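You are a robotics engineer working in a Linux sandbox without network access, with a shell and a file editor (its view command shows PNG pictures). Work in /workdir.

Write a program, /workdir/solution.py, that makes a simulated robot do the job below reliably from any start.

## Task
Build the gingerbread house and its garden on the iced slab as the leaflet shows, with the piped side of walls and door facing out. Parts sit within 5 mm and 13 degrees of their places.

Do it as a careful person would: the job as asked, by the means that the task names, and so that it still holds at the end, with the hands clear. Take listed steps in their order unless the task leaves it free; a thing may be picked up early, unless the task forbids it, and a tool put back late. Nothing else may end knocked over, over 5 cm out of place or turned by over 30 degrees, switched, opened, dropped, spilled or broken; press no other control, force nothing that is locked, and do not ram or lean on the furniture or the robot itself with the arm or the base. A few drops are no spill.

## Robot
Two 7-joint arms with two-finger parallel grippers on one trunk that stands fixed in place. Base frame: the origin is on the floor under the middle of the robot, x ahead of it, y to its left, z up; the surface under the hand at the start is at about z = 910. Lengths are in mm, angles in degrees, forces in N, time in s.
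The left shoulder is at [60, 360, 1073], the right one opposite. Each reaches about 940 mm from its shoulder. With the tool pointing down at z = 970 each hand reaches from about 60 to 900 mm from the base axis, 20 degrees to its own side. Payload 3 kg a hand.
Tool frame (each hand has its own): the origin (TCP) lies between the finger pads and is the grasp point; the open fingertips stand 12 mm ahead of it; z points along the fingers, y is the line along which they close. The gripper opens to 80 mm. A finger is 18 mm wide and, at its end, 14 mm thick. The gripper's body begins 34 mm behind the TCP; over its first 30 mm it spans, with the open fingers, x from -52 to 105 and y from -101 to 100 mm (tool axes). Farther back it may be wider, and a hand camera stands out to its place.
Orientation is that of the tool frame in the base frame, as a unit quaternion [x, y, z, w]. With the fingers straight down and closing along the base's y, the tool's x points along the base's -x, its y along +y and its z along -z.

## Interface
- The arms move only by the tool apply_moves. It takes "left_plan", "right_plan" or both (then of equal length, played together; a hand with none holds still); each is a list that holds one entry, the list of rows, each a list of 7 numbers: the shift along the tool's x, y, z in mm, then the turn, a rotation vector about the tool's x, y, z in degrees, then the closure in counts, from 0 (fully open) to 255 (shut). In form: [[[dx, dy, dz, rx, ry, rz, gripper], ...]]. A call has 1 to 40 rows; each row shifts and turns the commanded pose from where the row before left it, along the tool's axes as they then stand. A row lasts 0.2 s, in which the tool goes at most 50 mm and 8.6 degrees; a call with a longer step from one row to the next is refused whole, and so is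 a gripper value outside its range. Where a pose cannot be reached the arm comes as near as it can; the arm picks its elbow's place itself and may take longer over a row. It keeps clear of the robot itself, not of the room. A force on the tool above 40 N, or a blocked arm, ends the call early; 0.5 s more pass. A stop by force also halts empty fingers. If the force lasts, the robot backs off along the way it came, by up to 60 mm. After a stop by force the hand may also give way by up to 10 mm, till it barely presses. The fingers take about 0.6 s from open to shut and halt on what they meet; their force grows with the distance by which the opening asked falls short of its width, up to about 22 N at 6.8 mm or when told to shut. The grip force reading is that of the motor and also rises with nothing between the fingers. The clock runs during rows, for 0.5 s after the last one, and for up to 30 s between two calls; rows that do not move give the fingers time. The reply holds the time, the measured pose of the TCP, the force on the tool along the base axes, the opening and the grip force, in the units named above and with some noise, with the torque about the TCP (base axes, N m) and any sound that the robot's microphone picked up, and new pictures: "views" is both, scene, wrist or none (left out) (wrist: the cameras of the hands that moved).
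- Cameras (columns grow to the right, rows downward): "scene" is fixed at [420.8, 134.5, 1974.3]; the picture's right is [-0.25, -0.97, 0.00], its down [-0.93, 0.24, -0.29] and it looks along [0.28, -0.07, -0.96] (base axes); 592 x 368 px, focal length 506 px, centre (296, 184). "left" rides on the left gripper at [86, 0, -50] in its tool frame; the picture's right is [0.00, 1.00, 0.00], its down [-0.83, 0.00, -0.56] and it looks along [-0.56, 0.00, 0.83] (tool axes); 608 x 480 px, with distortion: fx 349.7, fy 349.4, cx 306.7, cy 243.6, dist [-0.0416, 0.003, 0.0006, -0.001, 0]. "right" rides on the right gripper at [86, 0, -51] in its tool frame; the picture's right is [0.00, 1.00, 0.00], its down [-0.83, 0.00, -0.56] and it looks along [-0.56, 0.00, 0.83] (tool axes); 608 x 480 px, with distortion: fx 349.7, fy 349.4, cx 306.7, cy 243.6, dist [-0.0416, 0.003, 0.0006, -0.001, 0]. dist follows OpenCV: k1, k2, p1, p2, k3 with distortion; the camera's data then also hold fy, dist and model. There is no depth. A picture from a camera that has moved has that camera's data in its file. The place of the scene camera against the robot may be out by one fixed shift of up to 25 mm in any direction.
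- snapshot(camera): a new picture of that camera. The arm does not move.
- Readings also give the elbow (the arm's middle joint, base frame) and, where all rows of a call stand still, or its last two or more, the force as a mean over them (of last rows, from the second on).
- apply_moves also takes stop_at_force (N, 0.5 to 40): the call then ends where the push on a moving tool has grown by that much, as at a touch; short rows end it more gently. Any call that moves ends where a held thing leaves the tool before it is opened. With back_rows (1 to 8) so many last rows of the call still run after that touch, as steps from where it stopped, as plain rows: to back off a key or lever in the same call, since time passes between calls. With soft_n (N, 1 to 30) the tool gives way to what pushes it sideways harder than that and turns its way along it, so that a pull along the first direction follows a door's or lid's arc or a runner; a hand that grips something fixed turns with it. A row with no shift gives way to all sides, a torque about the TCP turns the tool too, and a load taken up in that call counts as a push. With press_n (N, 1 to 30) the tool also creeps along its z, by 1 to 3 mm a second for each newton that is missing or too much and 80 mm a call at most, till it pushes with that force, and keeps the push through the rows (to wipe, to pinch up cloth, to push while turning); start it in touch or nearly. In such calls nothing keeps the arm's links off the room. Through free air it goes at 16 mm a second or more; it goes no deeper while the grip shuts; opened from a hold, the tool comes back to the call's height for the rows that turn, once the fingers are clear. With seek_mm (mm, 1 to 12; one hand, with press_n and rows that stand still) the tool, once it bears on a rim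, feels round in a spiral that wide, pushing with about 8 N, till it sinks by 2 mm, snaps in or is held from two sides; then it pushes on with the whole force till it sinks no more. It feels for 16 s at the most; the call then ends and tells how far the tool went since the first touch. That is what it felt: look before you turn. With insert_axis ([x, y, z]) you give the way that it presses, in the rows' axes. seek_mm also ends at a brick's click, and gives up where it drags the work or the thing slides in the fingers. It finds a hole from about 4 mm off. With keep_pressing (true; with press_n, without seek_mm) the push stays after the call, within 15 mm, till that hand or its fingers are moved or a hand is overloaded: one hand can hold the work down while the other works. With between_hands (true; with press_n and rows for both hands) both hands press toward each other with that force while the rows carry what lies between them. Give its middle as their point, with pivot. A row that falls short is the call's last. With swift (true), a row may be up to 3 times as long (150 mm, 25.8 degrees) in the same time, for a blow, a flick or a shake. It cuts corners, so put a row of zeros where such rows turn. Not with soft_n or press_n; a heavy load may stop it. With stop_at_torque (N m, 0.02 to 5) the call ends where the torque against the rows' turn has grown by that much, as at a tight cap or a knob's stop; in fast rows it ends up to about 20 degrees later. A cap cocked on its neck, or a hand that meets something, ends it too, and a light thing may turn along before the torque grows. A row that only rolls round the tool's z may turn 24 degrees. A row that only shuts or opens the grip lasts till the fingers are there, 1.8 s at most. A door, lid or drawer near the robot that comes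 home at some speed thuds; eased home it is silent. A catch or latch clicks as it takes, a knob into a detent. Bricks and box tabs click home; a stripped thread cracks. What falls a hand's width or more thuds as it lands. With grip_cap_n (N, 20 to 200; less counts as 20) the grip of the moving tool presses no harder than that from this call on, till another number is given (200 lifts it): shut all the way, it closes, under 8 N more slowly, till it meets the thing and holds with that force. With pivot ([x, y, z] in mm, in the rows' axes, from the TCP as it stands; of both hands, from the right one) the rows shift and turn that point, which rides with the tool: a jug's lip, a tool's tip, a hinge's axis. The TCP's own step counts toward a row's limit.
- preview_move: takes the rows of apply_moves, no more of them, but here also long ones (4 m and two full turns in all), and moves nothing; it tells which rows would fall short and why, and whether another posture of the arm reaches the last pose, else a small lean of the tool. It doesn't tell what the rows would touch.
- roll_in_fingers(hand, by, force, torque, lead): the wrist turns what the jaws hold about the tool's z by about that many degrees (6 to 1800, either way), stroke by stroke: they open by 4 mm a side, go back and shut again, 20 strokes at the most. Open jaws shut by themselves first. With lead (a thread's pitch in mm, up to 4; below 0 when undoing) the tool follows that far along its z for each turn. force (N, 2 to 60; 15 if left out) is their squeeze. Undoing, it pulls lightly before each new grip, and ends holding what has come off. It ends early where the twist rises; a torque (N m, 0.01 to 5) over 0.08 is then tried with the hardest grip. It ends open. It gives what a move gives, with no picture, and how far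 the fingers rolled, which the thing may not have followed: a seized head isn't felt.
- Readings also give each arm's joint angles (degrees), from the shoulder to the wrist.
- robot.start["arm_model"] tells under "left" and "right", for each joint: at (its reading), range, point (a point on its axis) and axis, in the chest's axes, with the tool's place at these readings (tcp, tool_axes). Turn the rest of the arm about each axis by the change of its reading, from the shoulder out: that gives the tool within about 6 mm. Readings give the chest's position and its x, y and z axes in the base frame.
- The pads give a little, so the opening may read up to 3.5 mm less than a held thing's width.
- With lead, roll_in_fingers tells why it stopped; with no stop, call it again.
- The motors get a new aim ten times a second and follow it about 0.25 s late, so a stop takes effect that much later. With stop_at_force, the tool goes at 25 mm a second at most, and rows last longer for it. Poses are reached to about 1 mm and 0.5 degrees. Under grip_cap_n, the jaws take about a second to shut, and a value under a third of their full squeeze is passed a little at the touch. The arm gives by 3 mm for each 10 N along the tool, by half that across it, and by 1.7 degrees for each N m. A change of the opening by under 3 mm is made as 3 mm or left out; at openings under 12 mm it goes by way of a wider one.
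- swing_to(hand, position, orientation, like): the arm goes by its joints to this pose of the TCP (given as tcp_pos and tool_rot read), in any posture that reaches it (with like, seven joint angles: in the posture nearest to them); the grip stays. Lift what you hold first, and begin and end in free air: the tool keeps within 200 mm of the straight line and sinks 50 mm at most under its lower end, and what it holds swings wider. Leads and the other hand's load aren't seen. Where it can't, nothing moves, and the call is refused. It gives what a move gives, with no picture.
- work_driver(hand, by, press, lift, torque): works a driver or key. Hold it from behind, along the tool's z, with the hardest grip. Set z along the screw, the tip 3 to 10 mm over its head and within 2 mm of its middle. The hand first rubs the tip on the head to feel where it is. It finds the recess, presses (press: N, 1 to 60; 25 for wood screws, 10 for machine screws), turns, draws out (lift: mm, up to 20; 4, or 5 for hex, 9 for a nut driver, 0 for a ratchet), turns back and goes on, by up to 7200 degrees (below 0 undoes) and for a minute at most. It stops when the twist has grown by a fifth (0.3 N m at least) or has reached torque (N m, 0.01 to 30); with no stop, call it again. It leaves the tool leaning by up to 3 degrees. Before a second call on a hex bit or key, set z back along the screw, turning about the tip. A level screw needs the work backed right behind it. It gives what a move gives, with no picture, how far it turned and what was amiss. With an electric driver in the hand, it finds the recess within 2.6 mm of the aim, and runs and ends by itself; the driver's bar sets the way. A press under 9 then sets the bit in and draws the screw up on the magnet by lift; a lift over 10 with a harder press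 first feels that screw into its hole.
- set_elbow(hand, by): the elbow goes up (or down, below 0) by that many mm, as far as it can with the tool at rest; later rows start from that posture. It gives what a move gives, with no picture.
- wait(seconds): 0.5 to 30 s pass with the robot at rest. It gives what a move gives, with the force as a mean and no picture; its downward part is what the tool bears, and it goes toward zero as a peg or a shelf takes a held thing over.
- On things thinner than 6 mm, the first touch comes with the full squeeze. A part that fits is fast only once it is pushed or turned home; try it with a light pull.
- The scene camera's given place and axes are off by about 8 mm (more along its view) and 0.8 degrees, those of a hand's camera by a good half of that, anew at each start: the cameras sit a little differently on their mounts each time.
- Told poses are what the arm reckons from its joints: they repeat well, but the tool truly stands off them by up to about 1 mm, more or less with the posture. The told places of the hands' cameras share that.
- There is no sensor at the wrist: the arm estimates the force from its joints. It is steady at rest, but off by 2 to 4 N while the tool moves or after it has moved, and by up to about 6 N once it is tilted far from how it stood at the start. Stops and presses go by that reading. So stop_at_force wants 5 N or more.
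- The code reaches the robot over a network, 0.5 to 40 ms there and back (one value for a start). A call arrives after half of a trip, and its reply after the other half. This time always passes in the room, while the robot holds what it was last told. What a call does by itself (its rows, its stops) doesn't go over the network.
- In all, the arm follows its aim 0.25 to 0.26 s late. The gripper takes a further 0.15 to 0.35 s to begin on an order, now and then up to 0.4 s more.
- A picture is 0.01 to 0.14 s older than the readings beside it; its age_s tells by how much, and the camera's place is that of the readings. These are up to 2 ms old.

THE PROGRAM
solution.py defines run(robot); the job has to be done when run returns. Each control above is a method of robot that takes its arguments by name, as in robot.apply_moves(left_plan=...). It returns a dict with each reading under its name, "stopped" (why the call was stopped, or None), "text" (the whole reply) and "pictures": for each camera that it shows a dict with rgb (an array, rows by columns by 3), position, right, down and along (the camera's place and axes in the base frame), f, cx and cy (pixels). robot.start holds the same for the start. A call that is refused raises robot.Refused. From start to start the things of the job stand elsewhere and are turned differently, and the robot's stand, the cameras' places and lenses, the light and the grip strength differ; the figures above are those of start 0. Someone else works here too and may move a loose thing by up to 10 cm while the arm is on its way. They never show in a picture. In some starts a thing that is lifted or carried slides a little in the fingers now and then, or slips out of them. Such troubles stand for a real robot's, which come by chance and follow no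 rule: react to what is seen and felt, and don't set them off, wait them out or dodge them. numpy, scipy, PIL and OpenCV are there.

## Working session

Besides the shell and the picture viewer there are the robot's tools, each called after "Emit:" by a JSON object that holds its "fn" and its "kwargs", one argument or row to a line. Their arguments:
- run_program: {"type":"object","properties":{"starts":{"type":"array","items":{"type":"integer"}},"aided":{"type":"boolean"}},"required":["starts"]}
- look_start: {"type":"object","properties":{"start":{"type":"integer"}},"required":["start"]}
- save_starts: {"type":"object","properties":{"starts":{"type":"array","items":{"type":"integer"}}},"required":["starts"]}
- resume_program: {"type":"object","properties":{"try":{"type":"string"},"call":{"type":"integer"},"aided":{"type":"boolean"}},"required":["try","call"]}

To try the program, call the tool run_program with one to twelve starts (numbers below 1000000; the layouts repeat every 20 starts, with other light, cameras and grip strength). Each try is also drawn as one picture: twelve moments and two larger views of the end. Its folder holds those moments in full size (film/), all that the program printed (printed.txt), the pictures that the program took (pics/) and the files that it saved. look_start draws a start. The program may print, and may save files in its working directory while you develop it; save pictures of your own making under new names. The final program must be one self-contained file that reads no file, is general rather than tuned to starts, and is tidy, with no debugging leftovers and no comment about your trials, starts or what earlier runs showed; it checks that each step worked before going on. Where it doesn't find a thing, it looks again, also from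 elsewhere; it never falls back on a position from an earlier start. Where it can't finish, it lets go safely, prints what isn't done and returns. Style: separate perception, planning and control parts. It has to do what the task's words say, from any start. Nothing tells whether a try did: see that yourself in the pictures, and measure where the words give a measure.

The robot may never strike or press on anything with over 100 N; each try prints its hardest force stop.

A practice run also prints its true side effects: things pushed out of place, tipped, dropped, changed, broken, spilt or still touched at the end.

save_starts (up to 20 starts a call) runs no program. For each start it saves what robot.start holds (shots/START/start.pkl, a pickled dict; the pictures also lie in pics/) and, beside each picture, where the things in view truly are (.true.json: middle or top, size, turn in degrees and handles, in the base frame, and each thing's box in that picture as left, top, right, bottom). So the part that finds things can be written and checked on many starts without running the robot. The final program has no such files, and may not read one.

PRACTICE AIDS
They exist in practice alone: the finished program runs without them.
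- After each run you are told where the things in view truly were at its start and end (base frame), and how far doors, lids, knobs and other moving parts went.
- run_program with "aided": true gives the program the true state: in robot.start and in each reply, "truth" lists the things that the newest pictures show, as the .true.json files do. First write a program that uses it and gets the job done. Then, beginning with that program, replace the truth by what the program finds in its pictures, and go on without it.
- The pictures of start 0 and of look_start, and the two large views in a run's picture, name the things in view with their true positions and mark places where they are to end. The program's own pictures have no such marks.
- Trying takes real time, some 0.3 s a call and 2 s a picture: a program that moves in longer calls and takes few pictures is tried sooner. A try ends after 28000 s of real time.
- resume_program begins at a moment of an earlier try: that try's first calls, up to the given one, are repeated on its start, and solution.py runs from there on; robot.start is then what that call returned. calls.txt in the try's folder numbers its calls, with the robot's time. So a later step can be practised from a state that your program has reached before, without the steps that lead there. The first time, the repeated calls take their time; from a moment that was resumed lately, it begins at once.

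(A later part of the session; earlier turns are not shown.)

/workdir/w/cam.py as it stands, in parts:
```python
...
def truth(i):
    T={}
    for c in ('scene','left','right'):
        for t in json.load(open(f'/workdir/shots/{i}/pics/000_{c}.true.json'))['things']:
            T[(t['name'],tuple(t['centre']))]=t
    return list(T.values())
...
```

View /workdir/w/a.png

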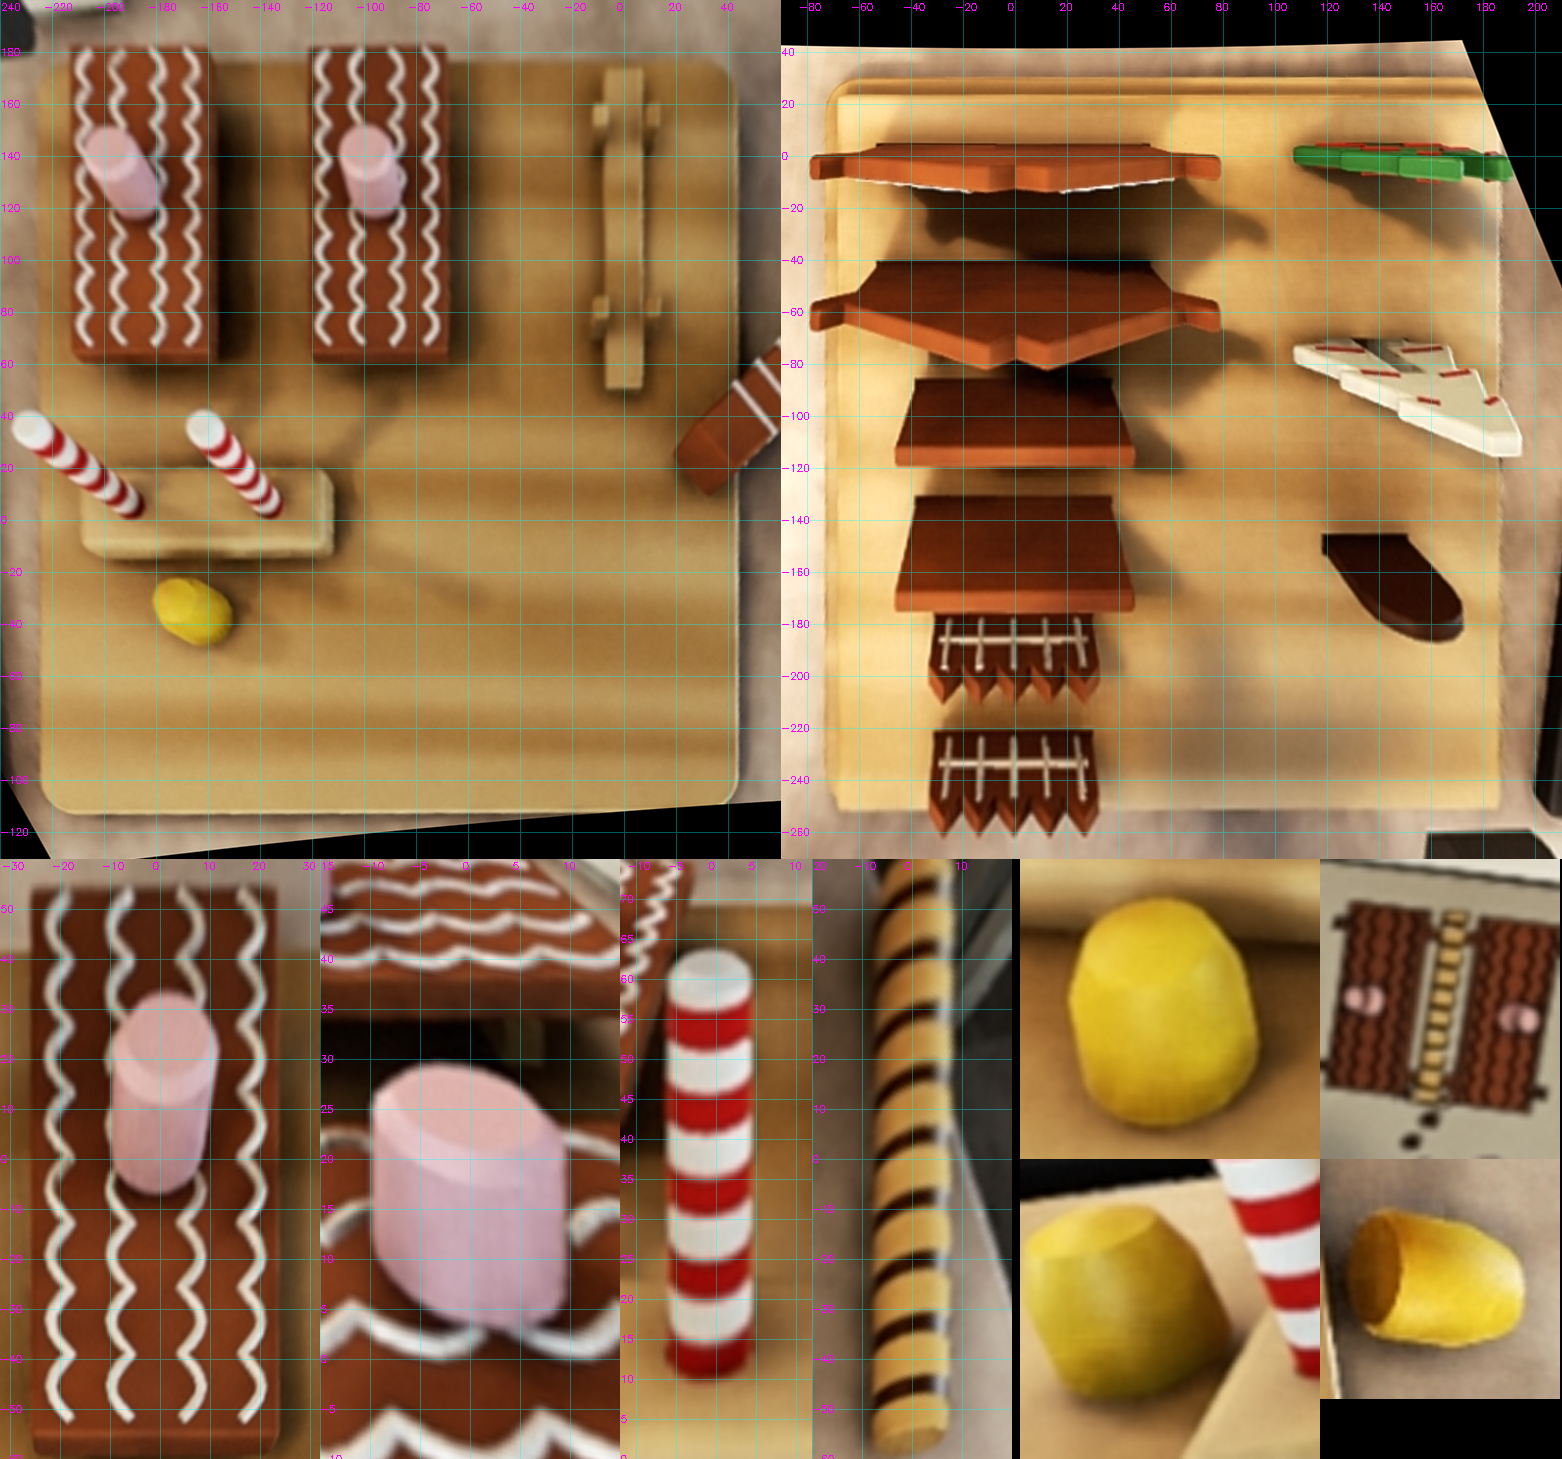

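```bash
cd /workdir
mkdir -p src; cat > src/a_geometry.py <<'E'
"""Builds the gingerbread house and its garden on the iced slab, in the leaflet's order.

Both hand cameras are first calibrated on the slab's pattern of slots. The slab is drawn within
easy reach of both arms, every part is found, carried over its place, measured there by both
cameras, set in and checked, and at the end the slab is pushed back to where it stood.

Lengths are in mm, angles in degrees, and a pose is a 4 x 4 matrix in the base frame.
"""
import functools
import itertools
from dataclasses import dataclass

import cv2
import numpy as np
from scipy.spatial import ConvexHull
from scipy.spatial.transform import Rotation

# --------------------------------------------------------------------------------------------
# Geometry
# --------------------------------------------------------------------------------------------

UP = np.array([0.0, 0.0, 1.0])


def shift(x=0.0, y=0.0, z=0.0):
    pose = np.eye(4)
    pose[:3, 3] = x, y, z
    return pose


def twist(step):
    """The pose for a shift followed by a rotation vector, given as six numbers."""
    pose = shift(*step[:3])
    pose[:3, :3] = cv2.Rodrigues(np.radians(step[3:]))[0]
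    return pose


def untwist(pose):
    return np.r_[pose[:3, 3], Rotation.from_matrix(pose[:3, :3]).as_rotvec(degrees=True)]


def turn(x=0.0, y=0.0, z=0.0):
    return twist([0.0, 0.0, 0.0, x, y, z])


def inverse(pose):
    back = np.eye(4)
    back[:3, :3] = pose[:3, :3].T
    back[:3, 3] = -pose[:3, 3] @ pose[:3, :3]
    return back


def apply(pose, points):
    return np.asarray(points, float) @ pose[:3, :3].T + pose[:3, 3]


def placed_at(point, pose):
    """The orientation of a pose at another point."""
    moved = pose.copy()
    moved[:3, 3] = point
    return moved


def unit(vector):
    return vector / np.maximum(np.linalg.norm(vector, axis=-1, keepdims=True), 1e-9)


def angle_between(a, b):
    return np.degrees(np.arccos(np.clip(unit(a) @ unit(b), -1, 1)))


def heading(vector):
    return np.degrees(np.arctan2(vector[1], vector[0]))


def aligning(a, b):
    """The least turn that takes the direction a to b."""
    return turn(*(unit(np.cross(a, b)) * angle_between(a, b)))


def box(x, y, z):
    return np.array(list(itertools.product(x, y, z)), float)


def plate(outline, thickness=7.0):
    """A convex outline in (y, z), thickened along x."""
    return np.array([(x, y, z) for x in (-thickness / 2, thickness / 2) for y, z in outline], float)


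def lathe(profile, sides=16):
    """A convex profile in (radius, z), turned about z."""
    angles = np.arange(sides) * 2 * np.pi / sides
    return np.array([(r * np.cos(a), r * np.sin(a), z) for r, z in profile for a in angles])


def mirrored(pieces):
    """Coloured pieces together with their mirror images in y."""
    return pieces + [(colour, corners * [1, -1, 1]) for colour, corners in pieces]


class Shape:
    """A rigid shape made of convex pieces, each given as (colour, corner points)."""

    def __init__(self, pieces):
        self.pieces = pieces
        self.colours = np.array([colour for colour, _ in pieces])
        self.hulls = [ConvexHull(corners) for _, corners in pieces]
        planes = [np.unique(hull.equations.round(5), axis=0) for hull in self.hulls]
        self.planes = np.array([np.resize(p, (max(map(len, planes)), 4)) for p in planes])
        self.piece_middles = np.array([corners.mean(0) for _, corners in pieces])
        self.piece_radii = np.array([np.linalg.norm(c - c.mean(0), axis=1).max() for _, c in pieces])
        self.corners = np.vstack([corners for _, corners in pieces])
        self.middle = (self.corners.min(0) + self.corners.max(0)) / 2
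        self.radius = np.linalg.norm(self.corners - self.middle, axis=1).max()

    def distance(self, points):
        """A lower bound of each point's distance from the shape, negative inside it."""
        heights = points @ self.planes[..., :3].reshape(-1, 3).T + self.planes[..., 3].ravel()
        return heights.reshape(len(points), *self.planes.shape[:2]).max(2).min(1)

    @functools.cached_property
    def edges(self):
        """Points along the exposed edges, their directions, both faces' normals and their colours."""
        rows = []
        for colour, hull in zip(self.colours, self.hulls):
            for face, others in enumerate(hull.neighbors):
                for corner, other in enumerate(others):
                    normals = hull.equations[[face, other], :3]
                    if other < face or normals[0] @ normals[1] > 0.9999:
                        continue
                    a, b = hull.points[np.delete(hull.simplices[face], corner)]
                    count = round(np.linalg.norm(b - a) / 2.5)
                    rows += [(a + (b - a) * (k + 0.5) / count, unit(b - a), normals, colour) for k in range(count)]
        columns = [np.array(column) for column in zip(*rows)]
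        exposed = self.distance(columns[0]) > -0.01
        return [column[exposed] for column in columns]

    @functools.cached_property
    def cloud(self):
        """Points that cover the surface, for clearance checks."""
        spacing = 3.0 if self.radius < 100 else 7.0
        points = []
        for hull in self.hulls:
            for a, b, c in hull.points[hull.simplices]:
                count = int(max(np.linalg.norm([b - a, c - a, c - b], axis=1)) / spacing) + 1
                u, v = np.triu_indices(count + 1)
                points.append(a + (u[:, None] * (b - a) + (count - v)[:, None] * (c - a)) / count)
        points = np.vstack(points)
        points = points[np.unique(np.round(points / spacing), axis=0, return_index=True)[1]]
        return np.vstack([self.corners, points[self.distance(points) > -0.5]])

    def hit(self, origin, rays):
        """Where unit rays from one origin first enter the shape: distance and piece."""
        towards = self.piece_middles - origin
        along = rays @ towards.T
        ray, piece = np.nonzero((towards ** 2).sum(1) - along ** 2 < self.piece_radii ** 2)
        planes = self.planes[piece]
        slope = np.einsum("nmk,nk->nm", planes[..., :3], rays[ray]) + 1e-12
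        cross = -(planes[..., :3] @ origin + planes[..., 3]) / slope
        enter = np.where(slope < 0, cross, -np.inf).max(1)
        met = (enter > 25) & (enter < np.where(slope > 0, cross, np.inf).min(1))
        depth = np.full(along.shape, np.inf)
        depth[ray[met], piece[met]] = enter[met]
        return depth.min(1), depth.argmin(1)


class Thing:
    """A shape at its believed pose. It follows its carrier when that is moved."""

    def __init__(self, name, shape, colour=None, pose=None):
        self.name, self.shape, self.colour = name, shape, colour
        self.carrier, self.local = None, pose

    @property
    def pose(self):
        return self.local if self.carrier is None else self.carrier.pose @ self.local

    @pose.setter
    def pose(self, pose):
        self.local = pose if self.carrier is None else inverse(self.carrier.pose) @ pose

    @property
    def middle(self):
        return apply(self.pose, self.shape.middle)

    @property
    def known(self):
        return self.local is not None

    def put_on(self, carrier):
        pose = self.pose
        self.carrier = carrier
        self.pose = pose

    def forget(self):
        self.carrier = self.local = None


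E
cat > src/b_kit.py <<'E'
# --------------------------------------------------------------------------------------------
# The kit. A flat part's frame lies in the middle of its foot, with the piped face towards -x.
# The slab's frame lies on the icing, in the middle of the house.
# --------------------------------------------------------------------------------------------

TABLE = 910.0
SLAB_HEIGHT = 18.0
SLOT_DEPTH = 8.0


def slot(x, y, size_x, size_y):
    return "dark", box((x - size_x / 2, x + size_x / 2), (y - size_y / 2, y + size_y / 2), (-1, 0))


def spot(x, y, radius):
    return "dark", lathe([(radius, -1), (radius, 0)], 16 if radius > 8 else 12) + [x, y, 0]


def piping(y, z):
    return "piping", box((-3.6, -3), y, z)


def tree_pieces(colour, slit):
    """The branches of a tree biscuit, with a slit from one height to another in its middle."""
    tiers = [[(16, 0), (16, 11)], [(29, 11), (29, 14), (17.5, 34.5)], [(23, 34.5), (23, 37.5), (12, 55.5)]]
    tiers.append([(16, 55.5), (16, 58), (4.3, 78) if slit[0] == 0 else (7.5, 69)])
    halves = [(colour, plate(tier + [(4.25, tier[0][1]), (4.25, tier[-1][1])])) for tier in tiers]
    middle = (slit[1], 78) if slit[0] == 0 else (0, slit[0])
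    return mirrored(halves) + [(colour, box((-3.5, 3.5), (-4.3, 4.3), middle))]


def banded(colour, radius, length, band_colour, bands, width):
    """A rod along z with coloured bands round it."""
    rings = [(band_colour, lathe([(radius + 0.1, z - width / 2), (radius + 0.1, z + width / 2)], 12)) for z in bands]
    return [(colour, lathe([(radius, 0), (radius, length)], 12))] + rings


SLAB = Shape(
    [("white", box((-164.5, 79.5), (-130, 130), (-12, -0.02))),
     ("black", box((-166.5, 81.5), (-132, 132), (-SLAB_HEIGHT, -12))),
     slot(42, 0, 8.5, 105.5), slot(-42, 0, 8.5, 105.5), slot(-53.5, 0, 8.5, 33.5), slot(10, -86, 23.5, 23.5),
     slot(-80, 94, 8.5, 33.5), slot(-80, 94, 33.5, 8.5)]
    + mirrored([slot(0, 46, 84, 8.5), slot(-149, 74, 8.5, 61.5), spot(-149, 26, 5.75)])
    + [spot(-97, y, 11.9) for y in (-40, -75, -110)]
    + [spot(-67 - 15 * k, 4 if k % 2 else -4, 5.95) for k in range(7)])
GABLE = Shape(mirrored([
    ("brown", plate([(0, 0), (52, 0), (52, 58.3), (7, 93), (0, 86)])),
    ("brown", plate([(52, 46.5), (62.5, 56.5), (58, 66), (55.5, 66), (50.5, 59.5)])),
    piping((26, 43), (23, 45))]))
SIDE_WALL = Shape([("brown", box((-3.5, 3.5), (-37.5, 37.5), (0, 56)))] + mirrored([piping((7, 27), (21, 43))]))
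DOOR = Shape([("brown", plate([(16, 0), (-16, 0)] + [(16 * np.cos(a), 34 + 16 * np.sin(a))
                                                     for a in np.linspace(0, np.pi, 9)]))]
             + mirrored([piping((11, 13.5), (8, 36))]))
FENCE = Shape([("brown", box((-3.5, 3.5), (-30, 30), (0, 30)))]
              + [("brown", plate([(y - 6, 30), (y + 6, 30), (y, 38)])) for y in range(-24, 25, 12)])
GREEN_TREE = Shape(tree_pieces("green", (36.5, 69)))
WHITE_TREE = Shape(tree_pieces("white", (0, 37.5)))
CHIMNEY = Shape([("brown", box((-11, 11), (-11, 11), (0, 102))), ("white", box((-11, 11), (-11, 11), (102, 110)))])
ROOF = Shape([("brown", box((-55, 55), (-25, 25), (0, 7))), ("pink", lathe([(9, 6), (9, 22), (7, 24)]))])
STICK = Shape(banded("white", 5, 62, "red", np.arange(6) * 10 + 6, 5))
WAFER = Shape(banded("wood", 6.5, 112, "brown", np.arange(11) * 10 + 6, 3))
GUMDROPS = {colour: Shape([(colour, lathe([(11, 0), (11, 3), (10, 18), (6.5, 25)]))])
            for colour in ("red", "green", "yellow")}

RACK = Shape([("wood", box((-256, 30), (-192, 73), (-12, 8)))])
BOARD = Shape([("wood", box((-113, 177), (-44, 225), (-12, 0))), ("wood", box((-15, 15), (110, 203), (0, 14))),
               ("wood", box((48, 168), (-13, 13), (0, 12)))])


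@functools.lru_cache(maxsize=None)
def hand_shape(gap):
    """The gripper, its camera and the wrist in the tool frame, at a given opening."""
    y = gap / 2
    fingers = mirrored([
        ("hand", box((-9, 9), (y, y + 14), (-6, 12))),
        ("hand", np.vstack([box((-9, 9), (y, y + 14), (-6,)), box((-10.5, 10.5), (y + 8, y + 26), (-24, -36))]))])
    camera = [(x, y, z) for x, z in ((70, -70), (82, -87), (107, -70), (95, -52)) for y in (-19, 19)]
    return Shape(fingers + [("hand", corners) for corners in (
        np.vstack([box((-18, 18), (-98, 98), (-34,)), box((-23, 23), (-102, 102), (-45, -150))]),
        box((-52, -20), (-19, 19), (-46, -88)),
        np.array(camera, float),
        np.vstack([box((20,), (-7, 7), (-92, -104)), box((80,), (-7, 7), (-70, -82))]),
        lathe([(46, -100), (46, -260)], 8))])


E
cat > src/c_vision.py <<'E'
# --------------------------------------------------------------------------------------------
# Perception: pictures, colours, coarse search and edge fitting
# --------------------------------------------------------------------------------------------

CAMERA_IN_TOOL = shift(86.05, 0, -51) @ turn(z=90) @ turn(x=-34.23)
LOOKALIKES = {"dark": ("black", "brown", "green", "hand", "red"), "brown": ("dark", "black", "piping", "red"),
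              "white": ("piping", "hand", "pink"), "red": ("brown", "dark"), "green": (), "yellow": ()}


def ramp(values, zero_at, one_at):
    return np.clip((values - zero_at) / (one_at - zero_at), 0, 1)


class Offset:
    """An unknown small correction of a pose, with its expected spread in mm and degrees."""

    def __init__(self, spread):
        self.spread = np.maximum(spread, 1e-4)
        self.value = np.zeros(6)


class Camera:
    """What is learnt about a hand camera: how it sits on its mount, and how it shows white."""

    def __init__(self):
        self.mount = Offset([3, 3, 3, 0.5, 0.5, 0.5])
        self.gains = np.ones(3, np.float32)


class Shot:
    """One picture, together with the hands as they stood when it was taken."""

    def __init__(self, picture, camera, hands=()):
        self.rgb, self.camera, self.hands = np.asarray(picture["rgb"], np.float32), camera, list(hands)
        left, _, right = np.linalg.svd(np.array([picture["right"], picture["down"], picture["along"]], float).T)
        self.told = shift(*picture["position"])
        self.told[:3, :3] = left @ right
        self.focal = np.array([picture["f"], picture.get("fy", picture["f"])])
        self.centre = np.array([picture["cx"], picture["cy"]])
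        self.distortion = np.asarray(picture.get("dist", np.zeros(5)), float)
        self.error = Offset([0.35, 0.35, 0.35, 0.03, 0.03, 0.03])
        self.cues = {}

    @property
    def pose(self):
        return self.told @ twist(self.camera.mount.value) @ twist(self.error.value)

    def project(self, points):
        local = apply(inverse(self.pose), points)
        x, y = np.moveaxis(np.clip(local[..., :2] / np.maximum(local[..., 2:], 1), -2, 2), -1, 0)
        k1, k2, p1, p2, k3 = self.distortion
        r2 = x * x + y * y
        gain = 1 + r2 * (k1 + r2 * (k2 + r2 * k3))
        flat = np.stack([x * gain + 2 * p1 * x * y + p2 * (r2 + 2 * x * x),
                         y * gain + p1 * (r2 + 2 * y * y) + 2 * p2 * x * y], -1)
        return flat * self.focal + self.centre

    def shows(self, pixels, border=4):
        return ((pixels > border) & (pixels < np.array(self.rgb.shape[1::-1]) - 1 - border)).all(-1)

    def cue(self, colour):
        """For each pixel, from 0 to 1, how much it looks like the given colour of the kit."""
        if colour not in self.cues:
            self.cues[colour] = colour_cue(cv2.GaussianBlur(self.rgb, (0, 0), 0.6) * self.camera.gains, colour)
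        return self.cues[colour]


def colour_cue(rgb, colour):
    red, green, blue = np.moveaxis(np.log(rgb + 12), -1, 0)
    warmth, yellowness = red - green, green - blue
    grey = rgb.mean(2)
    if colour == "dark":
        surround = cv2.morphologyEx(grey, cv2.MORPH_CLOSE, np.ones((61, 61), np.uint8))
        return ramp(grey / (surround + 1), 0.65, 0.35)
    if colour == "brown":
        return ramp(warmth - 0.25 * yellowness, 0.27, 0.45)
    if colour == "red":
        return ramp(warmth - yellowness, 0.5, 0.9)
    if colour == "green":
        return ramp(-warmth, 0.1, 0.3)
    if colour == "yellow":
        return ramp(yellowness - 2 * warmth, 0.6, 1.0)
    return ramp(np.abs(warmth) + np.abs(yellowness), 0.3, 0.15) * ramp(grey, 50, 90)


def sample(image, pixels):
    pixels = pixels.astype(np.float32)
    return cv2.remap(image, pixels[..., 0], pixels[..., 1], cv2.INTER_LINEAR)


def cast(things, origin, points):
    """What the lines of sight through points meet first: its distance, its index and its colour."""
    rays = unit(points - origin)
    depth, owner, colour = np.full(len(rays), np.inf), np.full(len(rays), -1), np.full(len(rays), "", "U8")
    for index, thing in enumerate(things):
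        pose = thing.pose
        distance, piece = thing.shape.hit(apply(inverse(pose), origin), rays @ pose[:3, :3])
        nearer = distance < depth
        depth[nearer], owner[nearer], colour[nearer] = distance[nearer], index, thing.shape.colours[piece[nearer]]
    return depth, owner, colour


def outline(thing, others, eye, focal=350.0):
    """The points of a thing's edges that part its colour from other colours, seen from eye.

    Returns the points in the thing's frame, and for each a step of one pixel out of the colour.
    """
    local, directions, normals, colours = thing.shape.edges
    local_eye = apply(inverse(thing.pose), eye)
    facing = np.einsum("nfk,nk->nf", normals, local_eye - local).max(1) > 0
    keep = facing & (colours == thing.colour)
    local, sight = local[keep], local[keep] - local_eye
    distance = np.linalg.norm(sight, axis=1)
    across = unit(np.cross(sight, directions[keep])) * distance[:, None] / focal
    probes = local + np.array([-1.5, -0.1, 0.1, 2.5, -2.5, 1.5])[:, None, None] * across
    depth, owner, colour = (a.reshape(6, -1) for a in cast([thing, *others], eye, apply(thing.pose, probes.reshape(-1, 3))))
    inside = (owner == 0) & (colour == thing.colour)
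    outside = (colour != thing.colour) & ~np.isin(colour, LOOKALIKES[thing.colour])
    outside &= (owner == 0) | (depth > distance - 4)
    forwards = inside[0] & inside[1] & outside[2] & outside[3]
    backwards = inside[5] & inside[2] & outside[1] & outside[4]
    keep = forwards | backwards
    return local[keep], (across * np.where(forwards, 1, -1)[:, None])[keep]


class EdgeMatch:
    """A thing's outline, paired with the edges that one picture shows near it."""

    def __init__(self, thing, others, shot, reach):
        self.thing, self.shot = thing, shot
        local, across = outline(thing, [*others, *shot.hands], shot.pose[:3, 3], shot.focal[0])
        pixels = shot.project(apply(thing.pose, local))
        seen = shot.shows(pixels)
        self.expected = int(seen.sum())
        self.local, self.normals, self.targets = np.zeros((0, 3)), np.zeros((0, 2)), np.zeros((0, 2))
        if self.expected:
            local, pixels = local[seen], pixels[seen]
            normals = self.image_normals(local, across[seen], pixels)
            offsets, found = self.find_edges(pixels, normals, reach)
            self.local, self.normals = local[found], normals[found]
            self.targets = (pixels + normals * offsets[:, None])[found]

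    def image_normals(self, local, across, pixels):
        sight = local - apply(inverse(self.thing.pose), self.shot.pose[:3, 3])
        along = self.shot.project(apply(self.thing.pose, local + np.cross(unit(sight), across))) - pixels
        outwards = self.shot.project(apply(self.thing.pose, local + across)) - pixels
        normals = unit(along[:, ::-1] * [1, -1])
        return normals * np.sign((normals * outwards).sum(1))[:, None]

    def find_edges(self, pixels, normals, reach):
        """Along each normal: where the colour ends, first by its cue and then by the light's mix."""
        steps = np.arange(-reach - 2, reach + 2.01, 0.5)
        cue = sample(self.shot.cue(self.thing.colour), pixels[:, None] + steps[:, None] * normals[:, None])
        kernel = np.array([[1, 1, 1, 1, 0, -1, -1, -1, -1]], np.float32) / 4
        drop, steps = cv2.filter2D(cue, -1, kernel)[:, 4:-4], steps[4:-4]
        best = (drop * np.exp(-0.4 * (steps / reach) ** 2)).argmax(1)
        rows = np.arange(len(best))
        fine = steps[best][:, None] + np.arange(-3, 3.01, 0.25)
        light = (sample(self.shot.rgb, pixels[:, None] + fine[..., None] * normals[:, None]) / 255) ** 2
        contrast = unit(light[:, -8:].mean(1) - light[:, :8].mean(1))
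        profile = np.einsum("nsk,nk->ns", light, contrast)
        slope = cv2.GaussianBlur(profile[:, 4:] - profile[:, :-4], (7, 1), 1.5)
        peak = slope[:, 2:-2].argmax(1) + 2
        before, top, after = (slope[rows, peak + k] for k in (-1, 0, 1))
        between = np.clip(0.5 * (before - after) / np.minimum(before - 2 * top + after, -1e-6), -1, 1)
        return fine[rows, peak + 2] + 0.25 * between, drop[rows, best] > 0.35

    def residuals(self):
        return ((self.shot.project(apply(self.thing.pose, self.local)) - self.targets) * self.normals).sum(1)

    def slopes(self, frame):
        """How the residuals change as the thing shifts along and turns about a frame's axes."""
        points, camera = apply(self.thing.pose, self.local), self.shot.pose
        seen = apply(inverse(camera), points)
        pull = self.normals * self.shot.focal / seen[:, 2:]
        pull = np.c_[pull, -(pull * seen[:, :2]).sum(1) / seen[:, 2]] @ camera[:3, :3].T @ frame[:3, :3]
        return np.c_[pull, np.radians(np.cross(apply(inverse(frame), points), pull))]


class Unknown:
    """A thing whose pose is to be fitted, and how it may move along and about a frame's axes."""

    def __init__(self, thing, spread, frame=None):
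        self.thing, self.offset = thing, Offset(spread)
        self.frame = shift(*thing.middle) if frame is None else frame
        self.local = inverse(self.frame) @ thing.pose
        self.expected = self.matched = 0

    @property
    def support(self):
        """The share of the expected outline that the pictures bear out."""
        return self.matched / max(self.expected, 12)

    def update(self):
        self.thing.pose = self.frame @ twist(self.offset.value) @ self.local


def fit(unknowns, shots, scene, reaches=(6, 4, 2.5, 2), calibrate=False):
    """Moves things, and within their own accuracy the cameras, till outlines and pictures agree."""
    offsets = [unknown.offset for unknown in unknowns] + [shot.error for shot in shots]
    offsets += list({shot.camera.mount for shot in shots}) if calibrate else []
    column = {offset: slice(6 * k, 6 * k + 6) for k, offset in enumerate(offsets)}
    stiffness = np.concatenate([offset.spread for offset in offsets]) ** -2.0
    for reach in reaches:
        matches = [(unknown, EdgeMatch(unknown.thing, [t for t in scene if t is not unknown.thing], shot, reach))
                   for unknown in unknowns for shot in shots]
        for tolerance in (reach / 2, reach / 3, reach / 4, reach / 4):
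            normal = np.diag(stiffness)
            gradient = stiffness * np.concatenate([offset.value for offset in offsets])
            for unknown, match in matches:
                residuals = match.residuals()
                slopes = np.zeros((len(residuals), len(stiffness)))
                slopes[:, column[unknown.offset]] = match.slopes(unknown.frame @ shift(*unknown.offset.value[:3]))
                for offset in (match.shot.error, match.shot.camera.mount):
                    if offset in column:
                        slopes[:, column[offset]] = -match.slopes(match.shot.pose)
                weights = 1 / (tolerance ** 2 + residuals ** 2) / (1 + (residuals / (3 * tolerance)) ** 2)
                normal += slopes.T @ (slopes * weights[:, None])
                gradient += slopes.T @ (residuals * weights)
            step = np.linalg.solve(normal, -gradient)
            for offset in offsets:
                offset.value = offset.value + step[column[offset]]
            for unknown in unknowns:
                unknown.update()
    for unknown in unknowns:
        unknown.matches = [match for owner, match in matches if owner is unknown]
        unknown.expected = sum(match.expected for match in unknown.matches)
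        unknown.matched = sum(int((np.abs(match.residuals()) < 1.2).sum()) for match in unknown.matches)
    return unknowns[0].support


def fill(canvas, pixels, value):
    cv2.fillConvexPoly(canvas, cv2.convexHull(np.int32(np.round(pixels * 8))), value, shift=3)


class Floor:
    """A picture laid out on a level plane, as evidence for and against each colour."""

    def __init__(self, shot, centre, half_size, cell, scene):
        self.shot, self.centre, self.cell, self.scene = shot, centre, cell, scene
        self.half = int(half_size / cell)
        steps = np.arange(-self.half, self.half + 1) * cell
        self.pixels = shot.project(centre + np.dstack([*np.meshgrid(steps, steps), np.zeros((len(steps),) * 2)]))
        self.eye = shot.pose[:3, 3]
        self.maps = {}

    def cells(self, points):
        """Where points fall on the plane as the camera sees them, in cells from its centre."""
        sight = points - self.eye
        on_plane = self.eye + sight * (self.centre[2] - self.eye[2]) / np.minimum(sight[..., 2:], -1)
        return (on_plane - self.centre)[..., :2] / self.cell

    def evidence(self, colour):
        """From -1 to 1; zero where a hand hides the plane or a known thing explains the colour."""
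        if colour not in self.maps:
            silent = np.zeros(self.shot.rgb.shape[:2], np.uint8)
            for thing in [*self.scene, *self.shot.hands]:
                for piece_colour, corners in thing.shape.pieces:
                    points = apply(thing.pose, corners)
                    in_front = apply(inverse(self.shot.pose), points)[:, 2].min() > 15
                    if in_front and piece_colour in (colour, "hand", *LOOKALIKES[colour]):
                        fill(silent, self.shot.project(points), 1)
            heard = cv2.dilate(silent, np.ones((5, 5), np.uint8)) == 0
            self.maps[colour] = sample((2 * self.shot.cue(colour) - 1) * heard, self.pixels)
        return self.maps[colour]

    def agreement(self, shape, pose, colour, rim):
        """How well the silhouette of a shape's coloured pieces fits, for each cell of its middle."""
        middle = self.cells(apply(pose, shape.middle))
        cells = self.cells(apply(pose, shape.corners)) - middle
        grow = max(1, round(rim / self.cell))
        half = min(int(np.abs(cells).max()) + grow + 1, self.half)
        inside = np.zeros((2 * half + 1,) * 2, np.uint8)
        for piece_colour, corners in shape.pieces:
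            if piece_colour == colour:
                fill(inside, self.cells(apply(pose, corners)) - middle + half, 1)
        around = cv2.dilate(inside, np.ones((2 * grow + 1,) * 2, np.uint8)) - inside
        template = np.float32(inside / max(inside.sum(), 1) - around / max(around.sum(), 1)) / 2
        return cv2.filter2D(self.evidence(colour), -1, template, borderType=cv2.BORDER_CONSTANT)


def sweep(shape, colours, shots, scene, centre, turns, radius, lifts=(0,), cell=1.5, rim=4):
    """Tries a shape at each given orientation, with its middle anywhere near centre.

    Returns (score, pose) for the best place at each orientation, best first; 1 is a perfect score.
    """
    floors = [Floor(shot, centre, radius + 1.5 * shape.radius + 2 * max(np.abs(lifts)), cell, scene) for shot in shots]
    steps = np.arange(-radius, radius + cell / 2, cell)
    middles = centre + np.stack(np.meshgrid(steps, steps, lifts), -1).reshape(len(steps), -1, 3)
    lookups = [floor.cells(middles) + floor.half for floor in floors]
    results = []
    for orientation in turns:
        pose = placed_at(centre, orientation) @ shift(*-shape.middle)
        scores = np.mean([sample(floor.agreement(shape, pose, colour, rim), lookup)
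                          for floor, lookup in zip(floors, lookups) for colour in colours], 0)
        best = np.unravel_index(scores.argmax(), scores.shape)
        results.append((float(scores[best]), shift(*middles[best] - centre) @ pose))
    return sorted(results, key=lambda result: -result[0])


E
cat > w/lib.py <<'E'
import glob,pickle,json,time,sys
src=''.join(open(f).read() for f in sorted(glob.glob('/workdir/src/[a-y]_*.py')))
import types
S=types.ModuleType('S');sys.modules['S']=S;exec(compile(src,'S','exec'),S.__dict__)
globals().update({k:v for k,v in S.__dict__.items() if not k.startswith('__')})
np.set_printoptions(precision=2,suppress=True,linewidth=170)
def load(pat): return [pickle.load(open(f,'rb')) for f in sorted(glob.glob(pat))]
def mkshot(p,cam,gap=80):
    s=Shot(p,cam);s.hands=[Thing('hand',hand_shape(round(p.get('gap',gap))),pose=s.told@inverse(CAMERA_IN_TOOL))];return s
def draw(shot,unknowns,scale=2,crop=None,rot=True):
    im=cv2.resize(np.uint8(shot.rgb[:,:,::-1]),None,fx=scale,fy=scale,interpolation=cv2.INTER_CUBIC)
    for u in unknowns:
        for m in u.matches:
            if m.shot is not shot: continue
            for p,r in zip(shot.project(apply(u.thing.pose,m.local)),m.residuals()):
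                cv2.circle(im,tuple(np.int32((p+.5)*scale-.5+.5)),1,(0,255,0) if abs(r)<.6 else (255,255,0) if abs(r)<1.2 else (255,0,255),-1)
    if crop is not None:
        c=np.int32(shot.project(crop[0])*scale);h=crop[1];im=cv2.copyMakeBorder(im,h,h,h,h,0);c=np.clip(c,0,[im.shape[1]-2*h,im.shape[0]-2*h]);im=im[c[1]:c[1]+2*h,c[0]:c[0]+2*h]
    return cv2.rotate(im,cv2.ROTATE_180) if rot else im
def tile(ims,cols,out):
    ims=list(ims)
    while len(ims)%cols: ims.append(np.zeros_like(ims[0]))
    cv2.imwrite(out,np.vstack([np.hstack(ims[i:i+cols]) for i in range(0,len(ims),cols)]))
E
cd w; cat > t1.py <<'E'
from lib import *
cams=[Camera(),Camera()]
V=[[mkshot(p,cams[h]) for p in load(f'../runs/005_start19/v*_{n}_slab.pkl')] for h,n in enumerate(('left','right'))]
t=time.time()
r=sweep(SLAB,['dark'],V[0][:1],[],np.array([720,30,919.]),[turn(z=a) for a in range(-30,31,2)],200,cell=2.5)
print(time.time()-t,[(round(s,2),untwist(p)) for s,p in r[:3]])
slab=Thing('slab',SLAB,'dark',r[0][1])
for h in (0,1):
    t=time.time()
    u=Unknown(slab,[20,20,2,0,0,5],slab.pose)
    print(fit([u],V[h],[slab],(12,8,4,2.5,2),calibrate=True),untwist(slab.pose),cams[h].mount.value,time.time()-t)
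    res=np.concatenate([m.residuals() for m in u.matches]);print(len(res),np.median(res),np.median(abs(res)),np.std([s.error.value for s in V[h]],0))
pickle.dump([c.mount.value for c in cams],open('he19.pkl','wb'))
E
python3 t1.py
```

```text
0.26160645484924316 [(0.64, array([710. , -57.5, 928. ,   0. ,   0. ,   0. ])), (0.59, array([709.97, -58.98, 928.  ,   0.  ,   0.  ,  -2.  ])), (0.55, array([709.97, -53.52, 928.  ,   0.  ,   0.  ,   2.  ]))]
0.9970751231527094 [711.86 -61.04 928.36   0.    -0.    -0.19] [-4.   -0.13  1.95 -0.05 -0.61 -0.37] 1.4321355819702148
6487 0.015351034813540995 0.0835282154504633 [0.07 0.09 0.11 0.02 0.01 0.01]
0.9930683918669131 [711.14 -60.03 928.4    0.    -0.    -0.18] [-1.51  1.5   1.32  0.09  0.46  0.67] 1.2704205513000488
6451 0.09076002880389546 0.10421105336167986 [0.07 0.06 0.12 0.02 0.01 0.01]
```

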